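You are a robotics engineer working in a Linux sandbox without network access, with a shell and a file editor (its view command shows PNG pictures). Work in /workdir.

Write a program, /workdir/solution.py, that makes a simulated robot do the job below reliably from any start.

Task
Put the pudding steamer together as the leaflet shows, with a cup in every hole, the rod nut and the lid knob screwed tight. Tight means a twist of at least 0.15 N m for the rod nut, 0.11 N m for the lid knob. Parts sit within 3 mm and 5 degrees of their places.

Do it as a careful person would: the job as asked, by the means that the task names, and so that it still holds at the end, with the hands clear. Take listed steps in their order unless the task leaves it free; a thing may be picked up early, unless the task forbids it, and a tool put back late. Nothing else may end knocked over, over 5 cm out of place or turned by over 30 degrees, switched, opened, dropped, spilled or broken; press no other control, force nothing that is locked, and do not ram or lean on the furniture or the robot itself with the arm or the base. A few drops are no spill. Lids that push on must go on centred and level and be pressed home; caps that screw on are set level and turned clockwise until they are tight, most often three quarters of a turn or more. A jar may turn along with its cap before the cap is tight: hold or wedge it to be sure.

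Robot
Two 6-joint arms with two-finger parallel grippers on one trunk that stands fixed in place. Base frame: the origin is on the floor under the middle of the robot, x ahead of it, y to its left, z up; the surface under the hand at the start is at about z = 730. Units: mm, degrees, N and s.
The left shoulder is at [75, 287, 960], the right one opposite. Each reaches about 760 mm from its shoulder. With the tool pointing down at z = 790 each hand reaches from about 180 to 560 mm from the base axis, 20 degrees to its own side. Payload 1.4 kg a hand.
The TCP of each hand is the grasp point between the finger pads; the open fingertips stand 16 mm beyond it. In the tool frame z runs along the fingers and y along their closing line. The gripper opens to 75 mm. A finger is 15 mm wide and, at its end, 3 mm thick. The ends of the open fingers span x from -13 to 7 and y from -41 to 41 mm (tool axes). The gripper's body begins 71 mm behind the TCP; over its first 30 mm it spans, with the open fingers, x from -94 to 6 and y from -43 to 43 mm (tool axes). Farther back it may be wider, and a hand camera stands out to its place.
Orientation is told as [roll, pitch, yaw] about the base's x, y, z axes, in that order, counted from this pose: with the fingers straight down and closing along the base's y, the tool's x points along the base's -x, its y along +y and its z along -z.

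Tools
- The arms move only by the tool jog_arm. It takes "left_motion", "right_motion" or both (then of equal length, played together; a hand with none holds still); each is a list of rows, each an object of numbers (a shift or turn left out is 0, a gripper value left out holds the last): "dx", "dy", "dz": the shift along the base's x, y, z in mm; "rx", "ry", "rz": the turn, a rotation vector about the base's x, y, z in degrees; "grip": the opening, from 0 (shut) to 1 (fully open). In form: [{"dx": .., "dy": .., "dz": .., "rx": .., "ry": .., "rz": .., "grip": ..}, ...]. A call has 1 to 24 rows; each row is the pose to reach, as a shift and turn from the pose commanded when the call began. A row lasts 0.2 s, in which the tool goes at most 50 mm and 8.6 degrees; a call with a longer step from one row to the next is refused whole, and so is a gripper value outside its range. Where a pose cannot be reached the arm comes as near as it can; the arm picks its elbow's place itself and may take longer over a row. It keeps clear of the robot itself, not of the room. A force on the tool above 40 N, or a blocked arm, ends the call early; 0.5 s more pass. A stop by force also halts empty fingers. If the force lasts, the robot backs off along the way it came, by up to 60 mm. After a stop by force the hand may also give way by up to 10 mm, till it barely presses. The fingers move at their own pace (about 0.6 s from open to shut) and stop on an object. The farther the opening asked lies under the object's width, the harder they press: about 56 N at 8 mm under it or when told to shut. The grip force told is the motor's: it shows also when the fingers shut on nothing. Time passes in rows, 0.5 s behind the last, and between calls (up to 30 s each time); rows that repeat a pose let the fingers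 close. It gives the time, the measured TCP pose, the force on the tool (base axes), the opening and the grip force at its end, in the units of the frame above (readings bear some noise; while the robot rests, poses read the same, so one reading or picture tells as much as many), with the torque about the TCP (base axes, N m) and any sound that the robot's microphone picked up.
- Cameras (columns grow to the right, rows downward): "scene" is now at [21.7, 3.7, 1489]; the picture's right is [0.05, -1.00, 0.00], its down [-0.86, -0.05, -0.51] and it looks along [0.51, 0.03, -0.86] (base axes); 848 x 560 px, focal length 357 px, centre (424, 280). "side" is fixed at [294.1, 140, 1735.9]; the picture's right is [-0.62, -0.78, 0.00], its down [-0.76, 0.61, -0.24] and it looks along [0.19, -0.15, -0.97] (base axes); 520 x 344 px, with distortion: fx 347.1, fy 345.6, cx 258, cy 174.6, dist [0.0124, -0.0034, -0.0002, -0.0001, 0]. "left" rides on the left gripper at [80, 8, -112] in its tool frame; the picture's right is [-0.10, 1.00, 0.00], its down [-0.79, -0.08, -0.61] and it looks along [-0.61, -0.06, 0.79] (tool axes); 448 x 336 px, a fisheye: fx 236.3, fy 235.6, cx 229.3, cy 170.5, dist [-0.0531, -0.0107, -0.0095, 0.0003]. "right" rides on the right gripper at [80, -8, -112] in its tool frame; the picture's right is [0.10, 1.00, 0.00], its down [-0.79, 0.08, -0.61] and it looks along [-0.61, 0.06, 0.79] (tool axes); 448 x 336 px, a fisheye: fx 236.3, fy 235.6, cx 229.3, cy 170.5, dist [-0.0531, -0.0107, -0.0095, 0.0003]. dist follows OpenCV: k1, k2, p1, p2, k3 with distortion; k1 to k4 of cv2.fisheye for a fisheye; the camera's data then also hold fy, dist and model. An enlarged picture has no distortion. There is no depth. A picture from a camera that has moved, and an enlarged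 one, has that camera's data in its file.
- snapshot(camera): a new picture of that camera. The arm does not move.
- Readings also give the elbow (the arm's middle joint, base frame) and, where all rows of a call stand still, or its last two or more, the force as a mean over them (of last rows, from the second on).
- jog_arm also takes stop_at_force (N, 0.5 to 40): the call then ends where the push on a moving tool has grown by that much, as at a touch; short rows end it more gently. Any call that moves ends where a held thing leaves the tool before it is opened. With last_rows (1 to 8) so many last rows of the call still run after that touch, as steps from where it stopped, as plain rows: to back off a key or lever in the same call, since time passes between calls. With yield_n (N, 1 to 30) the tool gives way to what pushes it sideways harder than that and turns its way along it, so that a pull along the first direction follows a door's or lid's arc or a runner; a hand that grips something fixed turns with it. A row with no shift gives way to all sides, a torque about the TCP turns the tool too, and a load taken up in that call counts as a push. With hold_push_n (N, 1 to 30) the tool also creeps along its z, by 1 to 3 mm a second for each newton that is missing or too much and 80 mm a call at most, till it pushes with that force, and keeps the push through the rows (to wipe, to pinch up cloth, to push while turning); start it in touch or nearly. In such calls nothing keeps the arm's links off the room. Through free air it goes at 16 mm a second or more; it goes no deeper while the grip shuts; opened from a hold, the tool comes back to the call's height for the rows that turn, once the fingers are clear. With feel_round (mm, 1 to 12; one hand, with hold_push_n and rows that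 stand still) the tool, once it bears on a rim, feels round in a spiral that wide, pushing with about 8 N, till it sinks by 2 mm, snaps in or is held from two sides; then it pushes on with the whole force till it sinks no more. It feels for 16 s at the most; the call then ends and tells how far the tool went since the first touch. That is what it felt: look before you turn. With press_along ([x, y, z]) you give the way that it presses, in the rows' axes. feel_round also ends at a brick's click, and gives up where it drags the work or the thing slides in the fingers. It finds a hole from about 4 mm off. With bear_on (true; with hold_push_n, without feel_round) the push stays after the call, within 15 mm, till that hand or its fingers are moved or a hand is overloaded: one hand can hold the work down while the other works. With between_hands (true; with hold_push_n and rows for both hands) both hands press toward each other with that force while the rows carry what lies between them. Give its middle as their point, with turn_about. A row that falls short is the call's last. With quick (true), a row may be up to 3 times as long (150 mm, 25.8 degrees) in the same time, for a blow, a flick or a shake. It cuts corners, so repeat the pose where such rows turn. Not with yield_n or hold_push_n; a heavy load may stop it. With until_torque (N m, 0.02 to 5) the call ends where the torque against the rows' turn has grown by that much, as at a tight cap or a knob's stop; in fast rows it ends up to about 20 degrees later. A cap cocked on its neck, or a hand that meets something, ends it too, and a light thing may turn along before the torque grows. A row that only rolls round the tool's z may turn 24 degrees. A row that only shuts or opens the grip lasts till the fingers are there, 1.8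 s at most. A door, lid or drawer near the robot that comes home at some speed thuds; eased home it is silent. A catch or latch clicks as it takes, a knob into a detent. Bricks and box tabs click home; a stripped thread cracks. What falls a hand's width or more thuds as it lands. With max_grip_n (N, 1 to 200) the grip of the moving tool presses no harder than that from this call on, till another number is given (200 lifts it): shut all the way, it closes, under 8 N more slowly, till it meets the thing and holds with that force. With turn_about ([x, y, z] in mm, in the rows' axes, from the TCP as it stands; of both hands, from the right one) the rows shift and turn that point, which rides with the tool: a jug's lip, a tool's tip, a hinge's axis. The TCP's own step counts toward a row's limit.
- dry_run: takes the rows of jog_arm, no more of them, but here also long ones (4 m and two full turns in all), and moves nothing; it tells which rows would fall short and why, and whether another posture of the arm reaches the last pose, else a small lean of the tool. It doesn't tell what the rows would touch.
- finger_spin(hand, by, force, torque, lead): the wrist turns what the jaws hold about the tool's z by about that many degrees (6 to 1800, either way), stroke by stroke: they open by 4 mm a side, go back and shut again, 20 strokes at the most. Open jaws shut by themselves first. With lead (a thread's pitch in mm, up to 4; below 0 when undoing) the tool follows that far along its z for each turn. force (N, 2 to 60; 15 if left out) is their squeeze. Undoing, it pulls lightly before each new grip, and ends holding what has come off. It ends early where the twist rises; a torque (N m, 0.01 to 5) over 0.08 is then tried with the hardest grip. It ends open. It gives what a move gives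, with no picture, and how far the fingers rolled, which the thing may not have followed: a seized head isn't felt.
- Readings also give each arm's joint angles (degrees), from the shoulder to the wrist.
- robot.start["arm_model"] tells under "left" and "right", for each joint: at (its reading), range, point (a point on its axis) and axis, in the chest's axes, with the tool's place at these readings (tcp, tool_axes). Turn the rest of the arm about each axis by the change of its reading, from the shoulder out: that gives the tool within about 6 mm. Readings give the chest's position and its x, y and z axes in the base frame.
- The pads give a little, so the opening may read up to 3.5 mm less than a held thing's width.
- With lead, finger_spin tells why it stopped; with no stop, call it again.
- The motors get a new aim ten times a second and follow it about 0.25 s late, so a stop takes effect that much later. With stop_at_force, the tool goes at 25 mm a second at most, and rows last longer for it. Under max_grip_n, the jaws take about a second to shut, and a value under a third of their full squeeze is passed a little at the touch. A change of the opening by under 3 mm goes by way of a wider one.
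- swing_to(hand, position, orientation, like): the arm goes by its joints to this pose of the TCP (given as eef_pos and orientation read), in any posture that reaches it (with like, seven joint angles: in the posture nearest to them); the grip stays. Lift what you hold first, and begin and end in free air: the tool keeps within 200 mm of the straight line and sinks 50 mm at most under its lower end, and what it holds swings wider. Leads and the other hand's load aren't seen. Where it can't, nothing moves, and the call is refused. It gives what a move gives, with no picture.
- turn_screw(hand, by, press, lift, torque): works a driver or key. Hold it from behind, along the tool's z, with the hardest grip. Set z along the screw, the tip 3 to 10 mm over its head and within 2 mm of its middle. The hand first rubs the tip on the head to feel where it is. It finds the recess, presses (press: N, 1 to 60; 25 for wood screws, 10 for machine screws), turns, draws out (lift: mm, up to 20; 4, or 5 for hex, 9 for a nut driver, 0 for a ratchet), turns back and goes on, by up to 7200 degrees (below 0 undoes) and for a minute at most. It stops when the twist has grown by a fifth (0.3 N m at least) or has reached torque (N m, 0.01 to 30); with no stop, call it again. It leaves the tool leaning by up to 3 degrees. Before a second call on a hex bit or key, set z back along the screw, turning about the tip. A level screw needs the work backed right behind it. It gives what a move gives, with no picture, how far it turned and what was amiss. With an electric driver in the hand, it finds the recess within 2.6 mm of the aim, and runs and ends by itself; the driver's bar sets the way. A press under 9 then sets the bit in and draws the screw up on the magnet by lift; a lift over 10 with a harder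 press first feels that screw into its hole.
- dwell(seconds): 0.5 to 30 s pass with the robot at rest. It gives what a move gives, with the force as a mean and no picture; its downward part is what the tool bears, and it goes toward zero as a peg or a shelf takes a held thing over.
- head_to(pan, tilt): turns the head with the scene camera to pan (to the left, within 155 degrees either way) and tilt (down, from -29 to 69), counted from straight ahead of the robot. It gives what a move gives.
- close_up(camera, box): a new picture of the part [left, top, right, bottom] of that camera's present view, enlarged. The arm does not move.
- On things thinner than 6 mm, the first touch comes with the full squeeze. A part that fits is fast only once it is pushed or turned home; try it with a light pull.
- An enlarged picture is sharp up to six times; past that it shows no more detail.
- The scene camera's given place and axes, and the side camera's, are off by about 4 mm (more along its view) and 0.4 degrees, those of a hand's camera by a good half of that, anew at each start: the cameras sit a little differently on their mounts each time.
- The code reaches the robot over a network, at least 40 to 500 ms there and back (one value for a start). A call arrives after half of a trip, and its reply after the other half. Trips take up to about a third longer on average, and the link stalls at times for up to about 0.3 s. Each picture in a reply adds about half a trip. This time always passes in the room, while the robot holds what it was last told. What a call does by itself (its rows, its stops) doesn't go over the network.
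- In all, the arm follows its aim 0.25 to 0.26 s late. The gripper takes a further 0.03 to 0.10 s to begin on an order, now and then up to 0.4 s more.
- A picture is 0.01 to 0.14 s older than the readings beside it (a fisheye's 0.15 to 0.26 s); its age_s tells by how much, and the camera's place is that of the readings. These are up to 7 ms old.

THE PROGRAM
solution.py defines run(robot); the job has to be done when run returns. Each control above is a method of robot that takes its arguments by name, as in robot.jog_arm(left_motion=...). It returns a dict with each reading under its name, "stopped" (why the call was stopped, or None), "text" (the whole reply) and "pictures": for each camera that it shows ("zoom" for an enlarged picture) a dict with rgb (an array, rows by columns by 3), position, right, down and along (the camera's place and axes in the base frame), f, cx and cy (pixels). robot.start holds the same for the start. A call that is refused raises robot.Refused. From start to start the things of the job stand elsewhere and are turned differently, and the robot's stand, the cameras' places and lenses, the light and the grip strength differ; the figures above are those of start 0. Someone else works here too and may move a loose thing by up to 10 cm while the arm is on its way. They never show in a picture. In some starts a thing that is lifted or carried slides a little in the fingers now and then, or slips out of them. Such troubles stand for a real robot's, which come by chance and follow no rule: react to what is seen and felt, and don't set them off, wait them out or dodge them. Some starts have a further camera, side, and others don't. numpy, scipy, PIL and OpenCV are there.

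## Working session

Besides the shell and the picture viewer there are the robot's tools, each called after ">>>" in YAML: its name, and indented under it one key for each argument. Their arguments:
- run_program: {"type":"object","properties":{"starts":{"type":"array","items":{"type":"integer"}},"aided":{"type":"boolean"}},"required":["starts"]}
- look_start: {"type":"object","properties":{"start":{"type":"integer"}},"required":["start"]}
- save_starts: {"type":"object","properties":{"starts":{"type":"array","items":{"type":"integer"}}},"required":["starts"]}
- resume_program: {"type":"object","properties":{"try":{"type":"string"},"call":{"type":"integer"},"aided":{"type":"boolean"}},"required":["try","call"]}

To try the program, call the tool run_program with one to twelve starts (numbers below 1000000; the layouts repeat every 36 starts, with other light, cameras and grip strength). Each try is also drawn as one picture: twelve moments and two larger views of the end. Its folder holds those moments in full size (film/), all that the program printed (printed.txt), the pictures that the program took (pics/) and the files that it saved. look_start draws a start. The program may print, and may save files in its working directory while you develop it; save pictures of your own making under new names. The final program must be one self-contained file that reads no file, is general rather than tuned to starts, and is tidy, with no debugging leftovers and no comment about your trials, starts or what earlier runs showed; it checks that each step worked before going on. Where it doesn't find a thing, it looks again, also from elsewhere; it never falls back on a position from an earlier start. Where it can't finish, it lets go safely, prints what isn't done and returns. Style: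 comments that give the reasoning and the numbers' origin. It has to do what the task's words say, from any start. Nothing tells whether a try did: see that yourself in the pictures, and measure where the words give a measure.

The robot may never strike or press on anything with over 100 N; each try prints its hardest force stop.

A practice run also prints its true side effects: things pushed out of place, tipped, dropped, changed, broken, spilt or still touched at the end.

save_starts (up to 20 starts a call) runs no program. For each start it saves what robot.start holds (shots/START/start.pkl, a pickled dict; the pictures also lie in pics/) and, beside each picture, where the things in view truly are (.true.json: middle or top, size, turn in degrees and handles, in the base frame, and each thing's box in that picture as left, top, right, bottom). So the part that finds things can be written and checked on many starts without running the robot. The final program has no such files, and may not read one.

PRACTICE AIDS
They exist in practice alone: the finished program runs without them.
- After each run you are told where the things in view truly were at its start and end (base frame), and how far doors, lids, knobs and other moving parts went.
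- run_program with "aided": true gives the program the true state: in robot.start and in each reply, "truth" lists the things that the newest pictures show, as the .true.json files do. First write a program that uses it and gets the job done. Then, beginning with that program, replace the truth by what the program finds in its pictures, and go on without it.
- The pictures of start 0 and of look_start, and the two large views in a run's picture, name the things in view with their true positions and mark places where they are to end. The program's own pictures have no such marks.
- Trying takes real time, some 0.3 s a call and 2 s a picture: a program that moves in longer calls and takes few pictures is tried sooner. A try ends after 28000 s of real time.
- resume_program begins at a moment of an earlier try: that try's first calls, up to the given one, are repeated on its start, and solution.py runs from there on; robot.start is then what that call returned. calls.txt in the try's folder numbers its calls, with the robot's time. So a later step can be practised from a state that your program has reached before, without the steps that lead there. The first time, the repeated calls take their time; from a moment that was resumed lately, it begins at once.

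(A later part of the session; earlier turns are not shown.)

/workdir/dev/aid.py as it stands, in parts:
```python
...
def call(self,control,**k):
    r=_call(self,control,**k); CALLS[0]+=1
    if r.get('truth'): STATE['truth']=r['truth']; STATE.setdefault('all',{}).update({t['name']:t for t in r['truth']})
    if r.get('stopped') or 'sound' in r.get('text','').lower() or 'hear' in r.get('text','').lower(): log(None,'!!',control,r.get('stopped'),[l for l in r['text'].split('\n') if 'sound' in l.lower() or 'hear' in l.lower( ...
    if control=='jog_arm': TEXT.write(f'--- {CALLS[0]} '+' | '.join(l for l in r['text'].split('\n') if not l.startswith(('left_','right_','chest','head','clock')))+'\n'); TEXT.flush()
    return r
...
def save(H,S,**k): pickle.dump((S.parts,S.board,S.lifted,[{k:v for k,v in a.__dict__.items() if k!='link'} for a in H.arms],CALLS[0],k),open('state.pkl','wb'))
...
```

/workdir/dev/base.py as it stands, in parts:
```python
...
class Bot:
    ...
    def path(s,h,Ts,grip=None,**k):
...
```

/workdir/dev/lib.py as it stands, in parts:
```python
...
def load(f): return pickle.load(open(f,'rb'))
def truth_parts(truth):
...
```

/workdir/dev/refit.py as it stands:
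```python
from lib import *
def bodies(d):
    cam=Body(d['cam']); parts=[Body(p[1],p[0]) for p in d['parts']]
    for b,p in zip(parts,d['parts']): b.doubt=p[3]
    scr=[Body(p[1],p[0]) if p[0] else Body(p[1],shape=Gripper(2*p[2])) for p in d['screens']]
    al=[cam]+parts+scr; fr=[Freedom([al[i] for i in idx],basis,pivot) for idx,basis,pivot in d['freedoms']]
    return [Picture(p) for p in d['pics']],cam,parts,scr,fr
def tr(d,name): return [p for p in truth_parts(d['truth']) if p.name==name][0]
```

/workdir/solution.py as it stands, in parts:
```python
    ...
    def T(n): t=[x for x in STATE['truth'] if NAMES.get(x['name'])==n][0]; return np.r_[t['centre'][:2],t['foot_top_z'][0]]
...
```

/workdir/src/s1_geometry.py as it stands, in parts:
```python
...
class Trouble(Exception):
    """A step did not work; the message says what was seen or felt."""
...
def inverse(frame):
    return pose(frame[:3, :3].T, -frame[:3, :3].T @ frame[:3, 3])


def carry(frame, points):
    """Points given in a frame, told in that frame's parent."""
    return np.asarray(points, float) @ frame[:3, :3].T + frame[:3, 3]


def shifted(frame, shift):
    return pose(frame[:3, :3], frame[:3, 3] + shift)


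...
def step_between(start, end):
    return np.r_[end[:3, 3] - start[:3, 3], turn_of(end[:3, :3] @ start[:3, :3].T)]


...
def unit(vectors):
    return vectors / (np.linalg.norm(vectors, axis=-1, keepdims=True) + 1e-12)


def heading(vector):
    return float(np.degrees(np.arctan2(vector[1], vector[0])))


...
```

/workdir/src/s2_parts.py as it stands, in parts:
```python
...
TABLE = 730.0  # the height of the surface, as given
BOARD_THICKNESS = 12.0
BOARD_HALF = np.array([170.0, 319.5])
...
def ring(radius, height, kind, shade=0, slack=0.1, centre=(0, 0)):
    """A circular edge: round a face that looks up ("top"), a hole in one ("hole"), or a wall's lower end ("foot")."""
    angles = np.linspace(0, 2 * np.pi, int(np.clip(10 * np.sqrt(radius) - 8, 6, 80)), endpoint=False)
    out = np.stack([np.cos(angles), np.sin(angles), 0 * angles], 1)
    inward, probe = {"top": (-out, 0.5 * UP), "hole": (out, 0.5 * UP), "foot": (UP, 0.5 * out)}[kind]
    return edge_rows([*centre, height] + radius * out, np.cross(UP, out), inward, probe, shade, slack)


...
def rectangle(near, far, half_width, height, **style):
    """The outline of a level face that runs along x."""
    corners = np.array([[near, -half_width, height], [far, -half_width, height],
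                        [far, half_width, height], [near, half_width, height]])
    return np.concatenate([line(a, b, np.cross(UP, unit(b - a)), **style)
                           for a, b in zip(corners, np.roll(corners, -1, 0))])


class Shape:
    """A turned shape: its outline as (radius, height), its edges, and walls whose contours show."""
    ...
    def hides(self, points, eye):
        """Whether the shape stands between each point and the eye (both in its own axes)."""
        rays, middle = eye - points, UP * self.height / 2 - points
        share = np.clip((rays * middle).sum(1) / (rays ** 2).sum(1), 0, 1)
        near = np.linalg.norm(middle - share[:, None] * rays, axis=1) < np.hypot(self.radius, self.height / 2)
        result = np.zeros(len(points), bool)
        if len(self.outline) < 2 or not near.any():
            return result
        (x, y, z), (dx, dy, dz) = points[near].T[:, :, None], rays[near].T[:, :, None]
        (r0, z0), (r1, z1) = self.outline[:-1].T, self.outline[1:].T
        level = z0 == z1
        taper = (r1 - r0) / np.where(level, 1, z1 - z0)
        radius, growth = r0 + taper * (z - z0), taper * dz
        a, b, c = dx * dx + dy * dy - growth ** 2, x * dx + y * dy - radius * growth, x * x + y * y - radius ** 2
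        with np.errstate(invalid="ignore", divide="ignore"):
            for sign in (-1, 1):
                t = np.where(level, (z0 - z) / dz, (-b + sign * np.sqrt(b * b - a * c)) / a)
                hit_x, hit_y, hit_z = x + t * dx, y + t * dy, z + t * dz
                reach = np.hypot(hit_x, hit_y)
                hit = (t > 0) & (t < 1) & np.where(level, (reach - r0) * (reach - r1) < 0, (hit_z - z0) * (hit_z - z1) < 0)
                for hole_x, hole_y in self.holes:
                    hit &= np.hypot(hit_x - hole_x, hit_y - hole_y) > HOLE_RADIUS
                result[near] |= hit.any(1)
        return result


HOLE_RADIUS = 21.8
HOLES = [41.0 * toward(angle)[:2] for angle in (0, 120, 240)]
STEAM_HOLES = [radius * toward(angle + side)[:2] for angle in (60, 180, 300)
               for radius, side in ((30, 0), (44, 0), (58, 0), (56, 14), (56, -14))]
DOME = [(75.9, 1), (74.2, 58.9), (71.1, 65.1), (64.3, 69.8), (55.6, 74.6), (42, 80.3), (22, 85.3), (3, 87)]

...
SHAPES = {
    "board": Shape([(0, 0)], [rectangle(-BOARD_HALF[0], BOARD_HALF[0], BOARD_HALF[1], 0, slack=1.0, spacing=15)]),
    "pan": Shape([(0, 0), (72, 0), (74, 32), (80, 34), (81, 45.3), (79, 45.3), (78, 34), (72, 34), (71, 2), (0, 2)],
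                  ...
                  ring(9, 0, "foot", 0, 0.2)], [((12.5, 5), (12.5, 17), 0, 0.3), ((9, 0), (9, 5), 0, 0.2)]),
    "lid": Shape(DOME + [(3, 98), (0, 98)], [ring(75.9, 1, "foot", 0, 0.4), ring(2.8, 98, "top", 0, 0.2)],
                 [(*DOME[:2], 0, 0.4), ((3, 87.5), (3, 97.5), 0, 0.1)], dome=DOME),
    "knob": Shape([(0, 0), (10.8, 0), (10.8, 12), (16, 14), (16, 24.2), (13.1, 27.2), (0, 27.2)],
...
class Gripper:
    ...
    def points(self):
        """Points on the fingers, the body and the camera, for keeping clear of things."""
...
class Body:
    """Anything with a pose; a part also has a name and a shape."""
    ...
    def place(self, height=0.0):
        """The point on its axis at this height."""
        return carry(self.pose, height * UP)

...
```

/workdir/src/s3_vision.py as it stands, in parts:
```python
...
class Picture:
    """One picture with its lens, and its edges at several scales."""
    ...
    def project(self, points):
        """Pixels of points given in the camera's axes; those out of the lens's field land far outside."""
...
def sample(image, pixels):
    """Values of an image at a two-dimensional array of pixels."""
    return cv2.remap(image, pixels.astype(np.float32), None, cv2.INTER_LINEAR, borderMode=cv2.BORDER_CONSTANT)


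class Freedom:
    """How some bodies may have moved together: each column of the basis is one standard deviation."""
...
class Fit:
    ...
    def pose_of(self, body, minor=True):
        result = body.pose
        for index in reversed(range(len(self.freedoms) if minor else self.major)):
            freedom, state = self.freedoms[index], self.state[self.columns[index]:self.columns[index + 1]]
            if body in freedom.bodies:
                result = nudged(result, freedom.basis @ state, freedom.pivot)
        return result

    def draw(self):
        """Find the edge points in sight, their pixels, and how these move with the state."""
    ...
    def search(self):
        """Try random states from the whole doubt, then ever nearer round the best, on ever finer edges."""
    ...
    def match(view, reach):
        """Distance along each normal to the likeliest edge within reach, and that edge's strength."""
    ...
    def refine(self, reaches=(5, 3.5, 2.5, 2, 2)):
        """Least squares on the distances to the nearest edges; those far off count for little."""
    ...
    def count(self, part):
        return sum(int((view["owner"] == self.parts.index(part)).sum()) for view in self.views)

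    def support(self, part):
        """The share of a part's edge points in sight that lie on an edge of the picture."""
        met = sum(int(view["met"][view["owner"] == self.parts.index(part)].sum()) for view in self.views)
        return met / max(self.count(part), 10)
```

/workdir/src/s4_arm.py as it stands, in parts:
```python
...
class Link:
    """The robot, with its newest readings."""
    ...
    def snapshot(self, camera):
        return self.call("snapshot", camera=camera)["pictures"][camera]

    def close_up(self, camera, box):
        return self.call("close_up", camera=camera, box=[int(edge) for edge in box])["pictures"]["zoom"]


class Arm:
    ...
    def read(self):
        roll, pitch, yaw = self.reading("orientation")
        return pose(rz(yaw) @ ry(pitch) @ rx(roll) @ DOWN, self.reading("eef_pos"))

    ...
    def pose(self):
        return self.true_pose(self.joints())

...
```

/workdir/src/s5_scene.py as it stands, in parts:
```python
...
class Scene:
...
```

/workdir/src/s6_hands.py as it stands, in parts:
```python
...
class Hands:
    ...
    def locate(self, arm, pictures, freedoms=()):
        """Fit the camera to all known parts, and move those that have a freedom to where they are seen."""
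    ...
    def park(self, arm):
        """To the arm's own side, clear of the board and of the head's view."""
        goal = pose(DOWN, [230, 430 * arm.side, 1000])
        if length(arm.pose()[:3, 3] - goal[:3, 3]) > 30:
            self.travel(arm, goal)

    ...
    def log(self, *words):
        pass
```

```bash
cd /workdir/dev && cat > /tmp/t.py <<'E'
import sys; sys.path.insert(0,'/workdir/dev')
from refit import *
import glob
def lidshape(dome,slack=.4):
    dome=np.array(dome,float)
    return Shape(list(dome)+[(3,96.8),(1.7,98),(0,98)],[ring(75.9,1,'foot',0,.4),ring(1.7,98,'top',0,.1),ring(3,87.8,'foot',0,.2)],[(dome[0],dome[1],0,.4),((3,88),(3,96.8),0,.1)],dome=dome)
dome=np.array(DOME,float); dome[-1,1]=87.8
fs=sorted(glob.glob('../runs/027*/*locate.pkl'))+sorted(glob.glob('../runs/025*/00[579]*locate.pkl'))+sorted(glob.glob('../runs/024*/01[0-9]*locate.pkl'))
data=[]
for fn in fs:
    d=load(fn); pics,cam,parts,scr,fr=bodies(d); T={p.name:p for p in truth_parts(d['truth'])}
    keep=[p for p in parts if p.name in('board','pan','lid') or p.name=='knob' and '027' in fn]
    for p in keep[1:]:
        if p.name in T: p.pose=pose(T[p.name].pose[:3,:3]@(rz(0)),T[p.name].place())
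    data.append((fn,pics,cam,keep,scr,fr))
for it in range(4):
    nrm=unit(np.array([[dz,-dr] for dr,dz in np.r_[dome[1:2]-dome[:1],dome[2:]-dome[:-2],dome[-1:]-dome[-2:-1]]])); gaps=[[] for _ in dome]; steps=[]
    for fn,pics,cam,keep,scr,fr in data:
        lid=[p for p in keep if p.name=='lid'][0]; sh=lidshape(dome); lid.shape=Shape(sh.outline,[sh.edges[-12:]],sh.walls[1:])
        f=Fit(pics,cam,keep,[Freedom([cam]+scr,[2,2,2,.3,.3,.3],fr[0].pivot)],scr,[Freedom([p],[.3,.3,.3,0,0,0]) for p in keep]).search().refine()
        c=Body(f.pose_of(cam)); steps.append(step_between(cam.pose,c.pose)); L=Body(f.pose_of(lid),'lid',sh)
        g=Fit(pics,c,[L],[Freedom([L],[1e-3]*3+[0]*3)],[Body(f.pose_of(s),shape=s.shape) for s in scr+keep if s is not lid]); g.draw()
        for v in g.views:
            if not len(v['pixels']): continue
            gap,st=g.match(v,np.full(len(v['pixels']),2.5*v['picture'].focal[0]/150)); G=np.einsum('ni,nij->nj',v['normal'],v['motion'])*1e3; P=carry(inverse(L.pose),v['edges'][:,PLACE]); out=unit(P*[1,1,0])@L.pose[:3,:3].T
            for gg,s,Gi,l,o in zip(gap,st,G,P,out):
                k=np.argmin(abs(dome[:,1]-l[2]))
                if abs(dome[k,1]-l[2])<.01 and s>3 and k<7: gaps[k].append(gg/(Gi@(o*nrm[k,0]+UP*nrm[k,1])))
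    dd=np.array([np.median(g) if len(g)>10 else 0 for g in gaps]); dome+=dd[:,None]*nrm
    print([len(g) for g in gaps],dd,dome.round(1).tolist())
print(np.array(steps))
E
python /tmp/t.py
```

```text
[370, 401, 791, 0, 0, 0, 0, 0] [ 1.32 -0.19 -0.07  0.    0.    0.    0.    0.  ] [[77.2, 1.0], [74.0, 58.9], [71.0, 65.1], [64.3, 69.8], [55.6, 74.6], [42.0, 80.3], [22.0, 85.3], [3.0, 87.8]]
[0, 352, 803, 0, 0, 0, 0, 0] [ 0.   -0.    0.01  0.    0.    0.    0.    0.  ] [[77.2, 1.0], [74.0, 58.9], [71.1, 65.1], [64.3, 69.8], [55.6, 74.6], [42.0, 80.3], [22.0, 85.3], [3.0, 87.8]]
[0, 350, 806, 0, 0, 0, 0, 0] [ 0.   -0.01 -0.01  0.    0.    0.    0.    0.  ] [[77.2, 1.0], [74.0, 58.9], [71.0, 65.1], [64.3, 69.8], [55.6, 74.6], [42.0, 80.3], [22.0, 85.3], [3.0, 87.8]]
[0, 349, 804, 0, 0, 0, 0, 0] [0. 0. 0. 0. 0. 0. 0. 0.] [[77.2, 1.0], [74.0, 58.9], [71.0, 65.1], [64.3, 69.8], [55.6, 74.6], [42.0, 80.3], [22.0, 85.3], [3.0, 87.8]]
[[ 0.15 -1.61  1.05  0.26 -0.19  0.03]
 [ 0.03 -1.31 -0.31  0.11  0.01 -0.03]
 [-0.95 -0.87  0.64  0.02 -0.12 -0.02]
 [-0.68 -1.63  0.74  0.03 -0.08 -0.09]
 [-1.67 -0.7  -0.34  0.11 -0.14 -0.12]
 [-1.2  -0.5   0.2   0.08 -0.09  0.03]
 [-1.1  -1.34  0.36  0.08 -0.17 -0.19]
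 [-1.1  -1.14 -0.02  0.13 -0.06  0.02]
 [-1.51 -1.2   0.15  0.08 -0.14 -0.15]
 [-1.29 -0.22 -0.32  0.13 -0.12  0.02]
 [-1.12 -0.8   0.07  0.02 -0.09 -0.04]
 [-1.   -0.5  -1.43 -0.19 -0.36 -0.07]
 [-1.43 -0.32 -0.59  0.07 -0.26 -0.07]
 [-0.66 -0.3  -0.65  0.22  0.05  0.14]
 [-1.63 -0.99  0.92  0.43 -0.38 -0.03]
 [-1.96 -0.69  0.09  0.57 -0.41 -0.17]
 [-0.1   2.05 -0.32 -0.17 -0.1   0.36]
 [-0.41  2.95  0.46 -0.16 -0.07  0.31]
 [-1.46  1.69  0.24  0.61 -0.36 -0.14]
 [-1.21  2.47 -0.38  0.61 -0.21 -0.11]
 [-1.74  2.1  -0.4   0.61 -0.3  -0.14]
 [-1.11  2.29 -0.33  0.44 -0.28 -0.17]
 [-0.24  4.14 -0.81  0.53 -0.09 -0.14]
 [-0.33  4.12 -0.9   0.57 -0.12 -0.06]]
```

```bash
cd /workdir/dev && cat > /tmp/t.py <<'E'
import sys; sys.path.insert(0,'/workdir/dev')
from refit import *
import glob
dome=np.array(DOME,float); dome[-1,1]=87.8
def lidshape(foot,wall):
    return Shape(list(dome)+[(3,96.8),(1.7,98),(0,98)],[ring(75.9,1,'foot',0,foot),ring(1.7,98,'top',0,.1),ring(3,87.8,'foot',0,.2)],[(dome[0],dome[1],0,wall),((3,88),(3,96.8),0,.1)],dome=dome)
fs=['../runs/024_start10/005_locate.pkl','../runs/024_start10/007_locate.pkl','../runs/025_start10/005_locate.pkl','../runs/025_start10/007_locate.pkl','../runs/025_start10/009_locate.pkl']
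for name,sh in (('old',SHAPES['lid']),('new',lidshape(.4,.4)),('foot2',lidshape(2,.4)),('both2',lidshape(2,2))):
  print(name)
  for fn in fs:
    d=load(fn); pics,cam,parts,scr,fr=bodies(d); lid=[p for p in parts if p.name=='lid'][0]; lid.shape=sh
    f=Fit(pics,cam,parts,fr[:d['major']],scr,fr[d['major']:]).search().refine()
    print('   ',step_between(cam.pose,f.pose_of(cam)),f.pose_of(lid)[:3,3]-tr(d,'lid').place(),'rel',step_between(cam.pose,f.pose_of(cam))[:3]-f.pose_of(lid)[:3,3]+lid.place(),f.count(lid),round(f.support(lid),2))
E
python /tmp/t.py
```

```text
old
    [ 0.27  0.33 -1.54  0.13  0.52  0.08] [ 0.43 -2.76  0.17] rel [-0.16  3.09 -1.72] 127 0.76
    [ 0.61 -0.27 -0.47  0.09 -0.01 -0.  ] [ 0.38 -2.9   0.16] rel [ 0.56  0.2  -0.63] 97 0.8
    [ 0.41 -0.94 -1.52 -0.15 -0.19 -0.06] [-0.66  0.12  0.15] rel [ 1.06 -1.07 -1.67] 146 0.71
    [ 0.06  0.08 -1.08  0.09 -0.09 -0.05] [-0.55 -0.48  0.09] rel [ 0.61  0.56 -1.17] 143 0.76
    [-0.25  0.7  -0.92  0.16  0.15  0.07] [ 0.01 -0.8   0.16] rel [-0.26  1.5  -1.08] 144 0.76
new
    [ 0.24  0.14 -1.9   0.19  0.53  0.08] [ 0.42 -2.52  0.21] rel [-0.18  2.66 -2.11] 135 0.76
    [ 0.47 -0.3  -0.47  0.1  -0.04 -0.  ] [ 0.4  -2.88  0.15] rel [ 0.4   0.15 -0.62] 109 0.72
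    [-0.26 -0.66 -1.8  -0.19 -0.31 -0.07] [-0.47 -0.    0.17] rel [ 0.21 -0.66 -1.97] 150 0.63
    [-0.2  -0.03 -1.23  0.11 -0.14 -0.05] [-0.48 -0.5   0.09] rel [ 0.28  0.47 -1.32] 148 0.71
    [-0.36  0.28 -1.15  0.23  0.12  0.07] [ 0.02 -0.7   0.14] rel [-0.38  0.98 -1.3 ] 148 0.66
foot2
    [ 0.23  0.16 -1.86  0.18  0.52  0.08] [ 0.37 -2.46  0.21] rel [-0.14  2.61 -2.07] 135 0.76
    [ 0.53 -0.28 -0.45  0.09 -0.02 -0.  ] [ 0.39 -2.89  0.16] rel [ 0.47  0.18 -0.61] 109 0.72
    [-0.49 -0.6  -1.56 -0.18 -0.31 -0.05] [-0.22 -0.12  0.12] rel [-0.27 -0.48 -1.68] 150 0.64
    [-0.2  -0.04 -1.16  0.11 -0.13 -0.05] [-0.43 -0.49  0.08] rel [ 0.23  0.46 -1.25] 148 0.72
    [-0.49  0.17 -0.76  0.19  0.1   0.07] [ 0.06 -0.37  0.1 ] rel [-0.54  0.53 -0.86] 148 0.58
both2
    [ 0.13  0.18 -1.12  0.12  0.49  0.08] [ 0.44 -0.81  0.08] rel [-0.31  1.   -1.2 ] 135 0.84
    [ 0.42 -0.35  0.09  0.08 -0.08  0.  ] [ 0.59 -1.53  0.01] rel [ 0.16 -1.25  0.07] 120 0.86
    [-0.67 -0.57 -0.97 -0.15 -0.27 -0.02] [ 0.19 -0.26  0.06] rel [-0.86 -0.32 -1.03] 148 0.86
    [-0.87 -0.2  -0.38  0.06 -0.14 -0.06] [ 0.21 -0.21 -0.01] rel [-1.07  0.01 -0.37] 147 0.84
    [-0.64 -0.2  -0.48  0.21  0.08  0.06] [ 0.17 -0.03  0.04] rel [-0.82 -0.16 -0.53] 149 0.86
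```

```bash
cd /workdir && python - <<'E'
import re
s=open('src/s2_parts.py').read()
s=s.replace("(22, 85.3), (3, 87)]","(22, 85.3), (3, 87.8)]")
s=s.replace('''    "lid": Shape(DOME + [(3, 98), (0, 98)], [ring(75.9, 1, "foot", 0, 0.4), ring(2.8, 98, "top", 0, 0.2)],
                 [(*DOME[:2], 0, 0.4), ((3, 87.5), (3, 97.5), 0, 0.1)], dome=DOME),''',
'''    # The lid's wall mirrors what is round it, so its edges there count for little.
    "lid": Shape(DOME + [(3, 96.8), (1.7, 98), (0, 98)], [ring(75.9, 1, "foot", 0, 2), ring(3, 87.8, "foot", 0, 0.2), ring(1.7, 98, "top")],
                 [(*DOME[:2], 0, 2), ((3, 88), (3, 96.8), 0, 0.1)], dome=DOME),''')
s=s.replace('''    "board": Shape([(0, 0)], [rectangle(-BOARD_HALF[0], BOARD_HALF[0], BOARD_HALF[1], 0, slack=1.0, spacing=15)]),''','''    "board": Board([(0, 0)], [rectangle(-BOARD_HALF[0], BOARD_HALF[0], BOARD_HALF[1], 0, slack=1.0, spacing=15)]),''')
s=s.replace("        if len(self.outline) < 2 or not near.any():","        if not near.any():")
s=s.replace('''HOLE_RADIUS = 21.8
''','''class Board(Shape):
    """The board that the parts are laid out on; its origin is in the middle of its top."""

    def hides(self, points, eye):
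        crossing = points + (eye - points) * (points[:, 2:] / (points[:, 2:] - eye[2]))
        return (points[:, 2] < 0) & (abs(crossing[:, :2]) < BOARD_HALF).all(1)


HOLE_RADIUS = 21.8
''')
open('src/s2_parts.py','w').write(s)
E
cat > src/s5_survey.py <<'E'
# ======================================================================================
# Finding the parts with the head's camera. Colour tells where something lies, and the
# edges tell what it is and how it lies.
# ======================================================================================

TILE = np.array([212, 140])  # a part of the head's picture that comes back enlarged four times


def warmth(picture):
    """The logarithm of red over blue. Its differences do not depend on light or colour cast."""
    logs = np.log(cv2.GaussianBlur(picture.rgb.astype(np.float32), (0, 0), 1.0) + 3)
    return logs[..., 0] - logs[..., 2]


def level_grid(frame, near, far, half_width, spacing):
    """Points on a level rectangle that runs along a frame's x."""
    x, y = np.meshgrid(np.arange(near, far, spacing), np.arange(-half_width, half_width, spacing), indexing="ij")
    return carry(frame, np.dstack([x, y, 0 * x]))


def seen_at(picture, camera, image, points):
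    """What an image of the picture's size shows at these points."""
    return sample(image, picture.project(carry(inverse(camera.pose), points)))


def find_board(picture, camera):
    """The board is the one large blue thing on the table."""
    grid = level_grid(pose(place=(TABLE + BOARD_THICKNESS) * UP), 100, 1000, 700, 4.0)
    view = seen_at(picture, camera, warmth(picture), grid)
    blue = np.float32(view < np.percentile(view, 3) + 0.25)
    size = np.int32(BOARD_HALF[::-1] / 2)
    filled = 2 * cv2.boxFilter(blue, -1, tuple(size), normalize=False) - cv2.boxFilter(blue, -1, tuple(size + 16), normalize=False)
    board = Body(pose(place=grid[np.unravel_index(filled.argmax(), filled.shape)]), "board")
    fit = Fit([picture], camera, [board], [Freedom([board], [12, 12, 0, 0, 0, 3])]).search().refine()
    if fit.support(board) < 0.4:
        raise Trouble("the board is not in sight")
    board.pose = fit.pose_of(board)
    return board


def mosaic(link, wide, camera, points):
    """One enlarged picture that holds all these points, put together from close-ups of the head's picture."""
    pixels = wide.project(carry(inverse(camera.pose), points))
    size = np.array([wide.width, wide.height])
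    count = np.minimum(np.ceil(np.ptp(pixels, axis=0) / TILE), size // TILE).astype(int)
    corner = np.clip((pixels.min(0) + pixels.max(0) - count * TILE) / 2, 0, size - count * TILE).astype(int)
    tiles = []
    for row, column in np.ndindex(*count[::-1]):
        left, top = corner + TILE * [column, row]
        tile = link.close_up("scene", [left, top, left + TILE[0], top + TILE[1]])
        exposure = wide.rgb[top:top + TILE[1], left:left + TILE[0]].mean((0, 1)) / np.mean(tile["rgb"], (0, 1))
        tiles.append(dict(tile, rgb=tile["rgb"] * exposure))  # each close-up has an exposure of its own
    rgb = np.vstack([np.hstack([tile["rgb"] for tile in tiles[k:k + count[0]]]) for k in range(0, len(tiles), count[0])])
    return Picture(dict(tiles[0], rgb=rgb))
E
mv src/s5_scene.py src/s6_scene.py; mv src/s6_hands.py src/s7_hands.py
cat > /tmp/t.py <<'E'
import sys; sys.path.insert(0,'/workdir/dev')
from lib import *
import glob
for f in sorted(glob.glob('/workdir/runs/009*/scene.pkl')+glob.glob('/workdir/runs/010*/scene.pkl'))+[f'/workdir/shots/{k}/start.pkl' for k in range(20)]:
    d=load(f)
    if 'pictures' in d:
        import json; t=json.load(open(glob.glob(f[:-9]+'pics/*scene.true.json')[0])); t=t if isinstance(t,list) else t.get('things',t); d=dict(d['pictures']['scene'],truth=t)
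    p=Picture(d); pan=[t for t in d['truth'] if t['name']=='steamer pan']
    try: b=find_board(p,Body(p.pose)); print(f[9:-9],b.place(),round(heading(b.pose[:3,0]),1),pan and pan[0].get('centre',pan[0].get('middle')))
    except Trouble as e: print(f,e)
E
python /tmp/t.py
```

```text
runs/009_start0/ [512.54 -15.52 742.  ] -0.2 [621.0, -61.0, 765.0]
runs/010_start1/ [515.14 -73.2  742.  ] 0.4 [590.0, -70.0, 765.0]
runs/010_start10/ [ 418.92 -118.11  742.  ] 0.2 [490.0, -120.0, 765.0]
runs/010_start12/ [567.57  32.23 742.  ] 0.2 [640.0, 30.0, 765.0]
runs/010_start15/ [501.65 -71.62 742.  ] 0.9 [577.0, -65.0, 765.0]
runs/010_start16/ [566.03 -84.68 742.  ] 0.3 [659.0, -45.0, 765.0]
runs/010_start17/ [ 508.03 -113.78  742.  ] 0.2 [641.0, -126.0, 765.0]
runs/010_start18/ [458.01  28.35 742.  ] 0.1 [540.0, 30.0, 765.0]
runs/010_start19/ [516.01 -68.68 742.  ] 0.3 [590.0, -70.0, 765.0]
runs/010_start3/ [414.91 -67.8  742.  ] -0.2 [490.0, -70.0, 765.0]
runs/010_start8/ [604.59  37.81 742.  ] 0.7 [693.0, 38.0, 765.0]
shots/0/ [511.74 -16.25 742.  ] -0.2 [621.0, -61.0, 765.0]
shots/1/ [516.81 -64.85 742.  ] 0.1 [590.0, -70.0, 765.0]
shots/2/ [467.25 -79.85 742.  ] -0.0 [540.0, -70.0, 765.0]
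shots/3/ [415.   -68.55 742.  ] -0.3 [490.0, -70.0, 765.0]
shots/4/ [472.63 -18.47 742.  ] -0.0 [540.0, -20.0, 765.0]
shots/5/ [568.1  28.1 742. ] 0.1 [640.0, 30.0, 765.0]
shots/6/ [517.46   6.77 742.  ] 0.2 [590.0, -20.0, 765.0]
shots/7/ [568.71  30.96 742.  ] 0.2 [640.0, 30.0, 765.0]
shots/8/ [604.28  48.22 742.  ] 0.6 [693.0, 38.0, 765.0]
shots/9/ [473.82  31.12 742.  ] 0.8 [546.0, 38.0, 765.0]
shots/10/ [ 418.36 -119.65  742.  ] 0.1 [490.0, -120.0, 765.0]
shots/11/ [605.77 -10.68 742.  ] -0.5 [680.0, -17.0, 765.0]
shots/12/ [568.17  31.34 742.  ] 0.1 [640.0, 30.0, 765.0]
shots/13/ [569.51 -15.76 742.  ] 0.2 [640.0, -20.0, 765.0]
shots/14/ [509.52  29.08 742.  ] 0.0 [590.0, 30.0, 765.0]
shots/15/ [500.31 -72.46 742.  ] 0.8 [577.0, -65.0, 765.0]
shots/16/ [562.19 -78.26 742.  ] 0.0 [659.0, -45.0, 765.0]
shots/17/ [ 509.84 -112.67  742.  ] 0.0 [641.0, -126.0, 765.0]
shots/18/ [458.82  30.9  742.  ] -0.1 [540.0, 30.0, 765.0]
shots/19/ [515.04 -68.47 742.  ] 0.1 [590.0, -70.0, 765.0]
```

```bash
cd /workdir && cat > solution.py <<'E'
import sys; sys.path.insert(0,'/workdir/dev')
from aid import *
def run(robot):
    L=Link(robot); S=Scene(L); S.board=Body(pose(place=[515,-20,742]),'board'); H=Hands(L,S)
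    for a in H.arms: H.park(a)
    L.call('head_to',pan=0,tilt=55); w=Picture(L.snapshot('scene')); cam=Body(w.pose); b=find_board(w,cam); tr=STATE['truth']
    pts=np.concatenate([level_grid(shifted(b.pose,z*UP),-260,200,380,20.).reshape(-1,3) for z in (-12,80)])
    m=mosaic(L,w,cam,pts); d=dict(m.raw,rgb=np.uint8(np.clip(m.raw['rgb']+.5,0,255)))
    pickle.dump(dict(wide=w.raw,mosaic=d,truth=tr),open('survey.pkl','wb')); Image.fromarray(d['rgb']).save('mosaic.jpg',quality=90)
E
```

```text
(no output)
```

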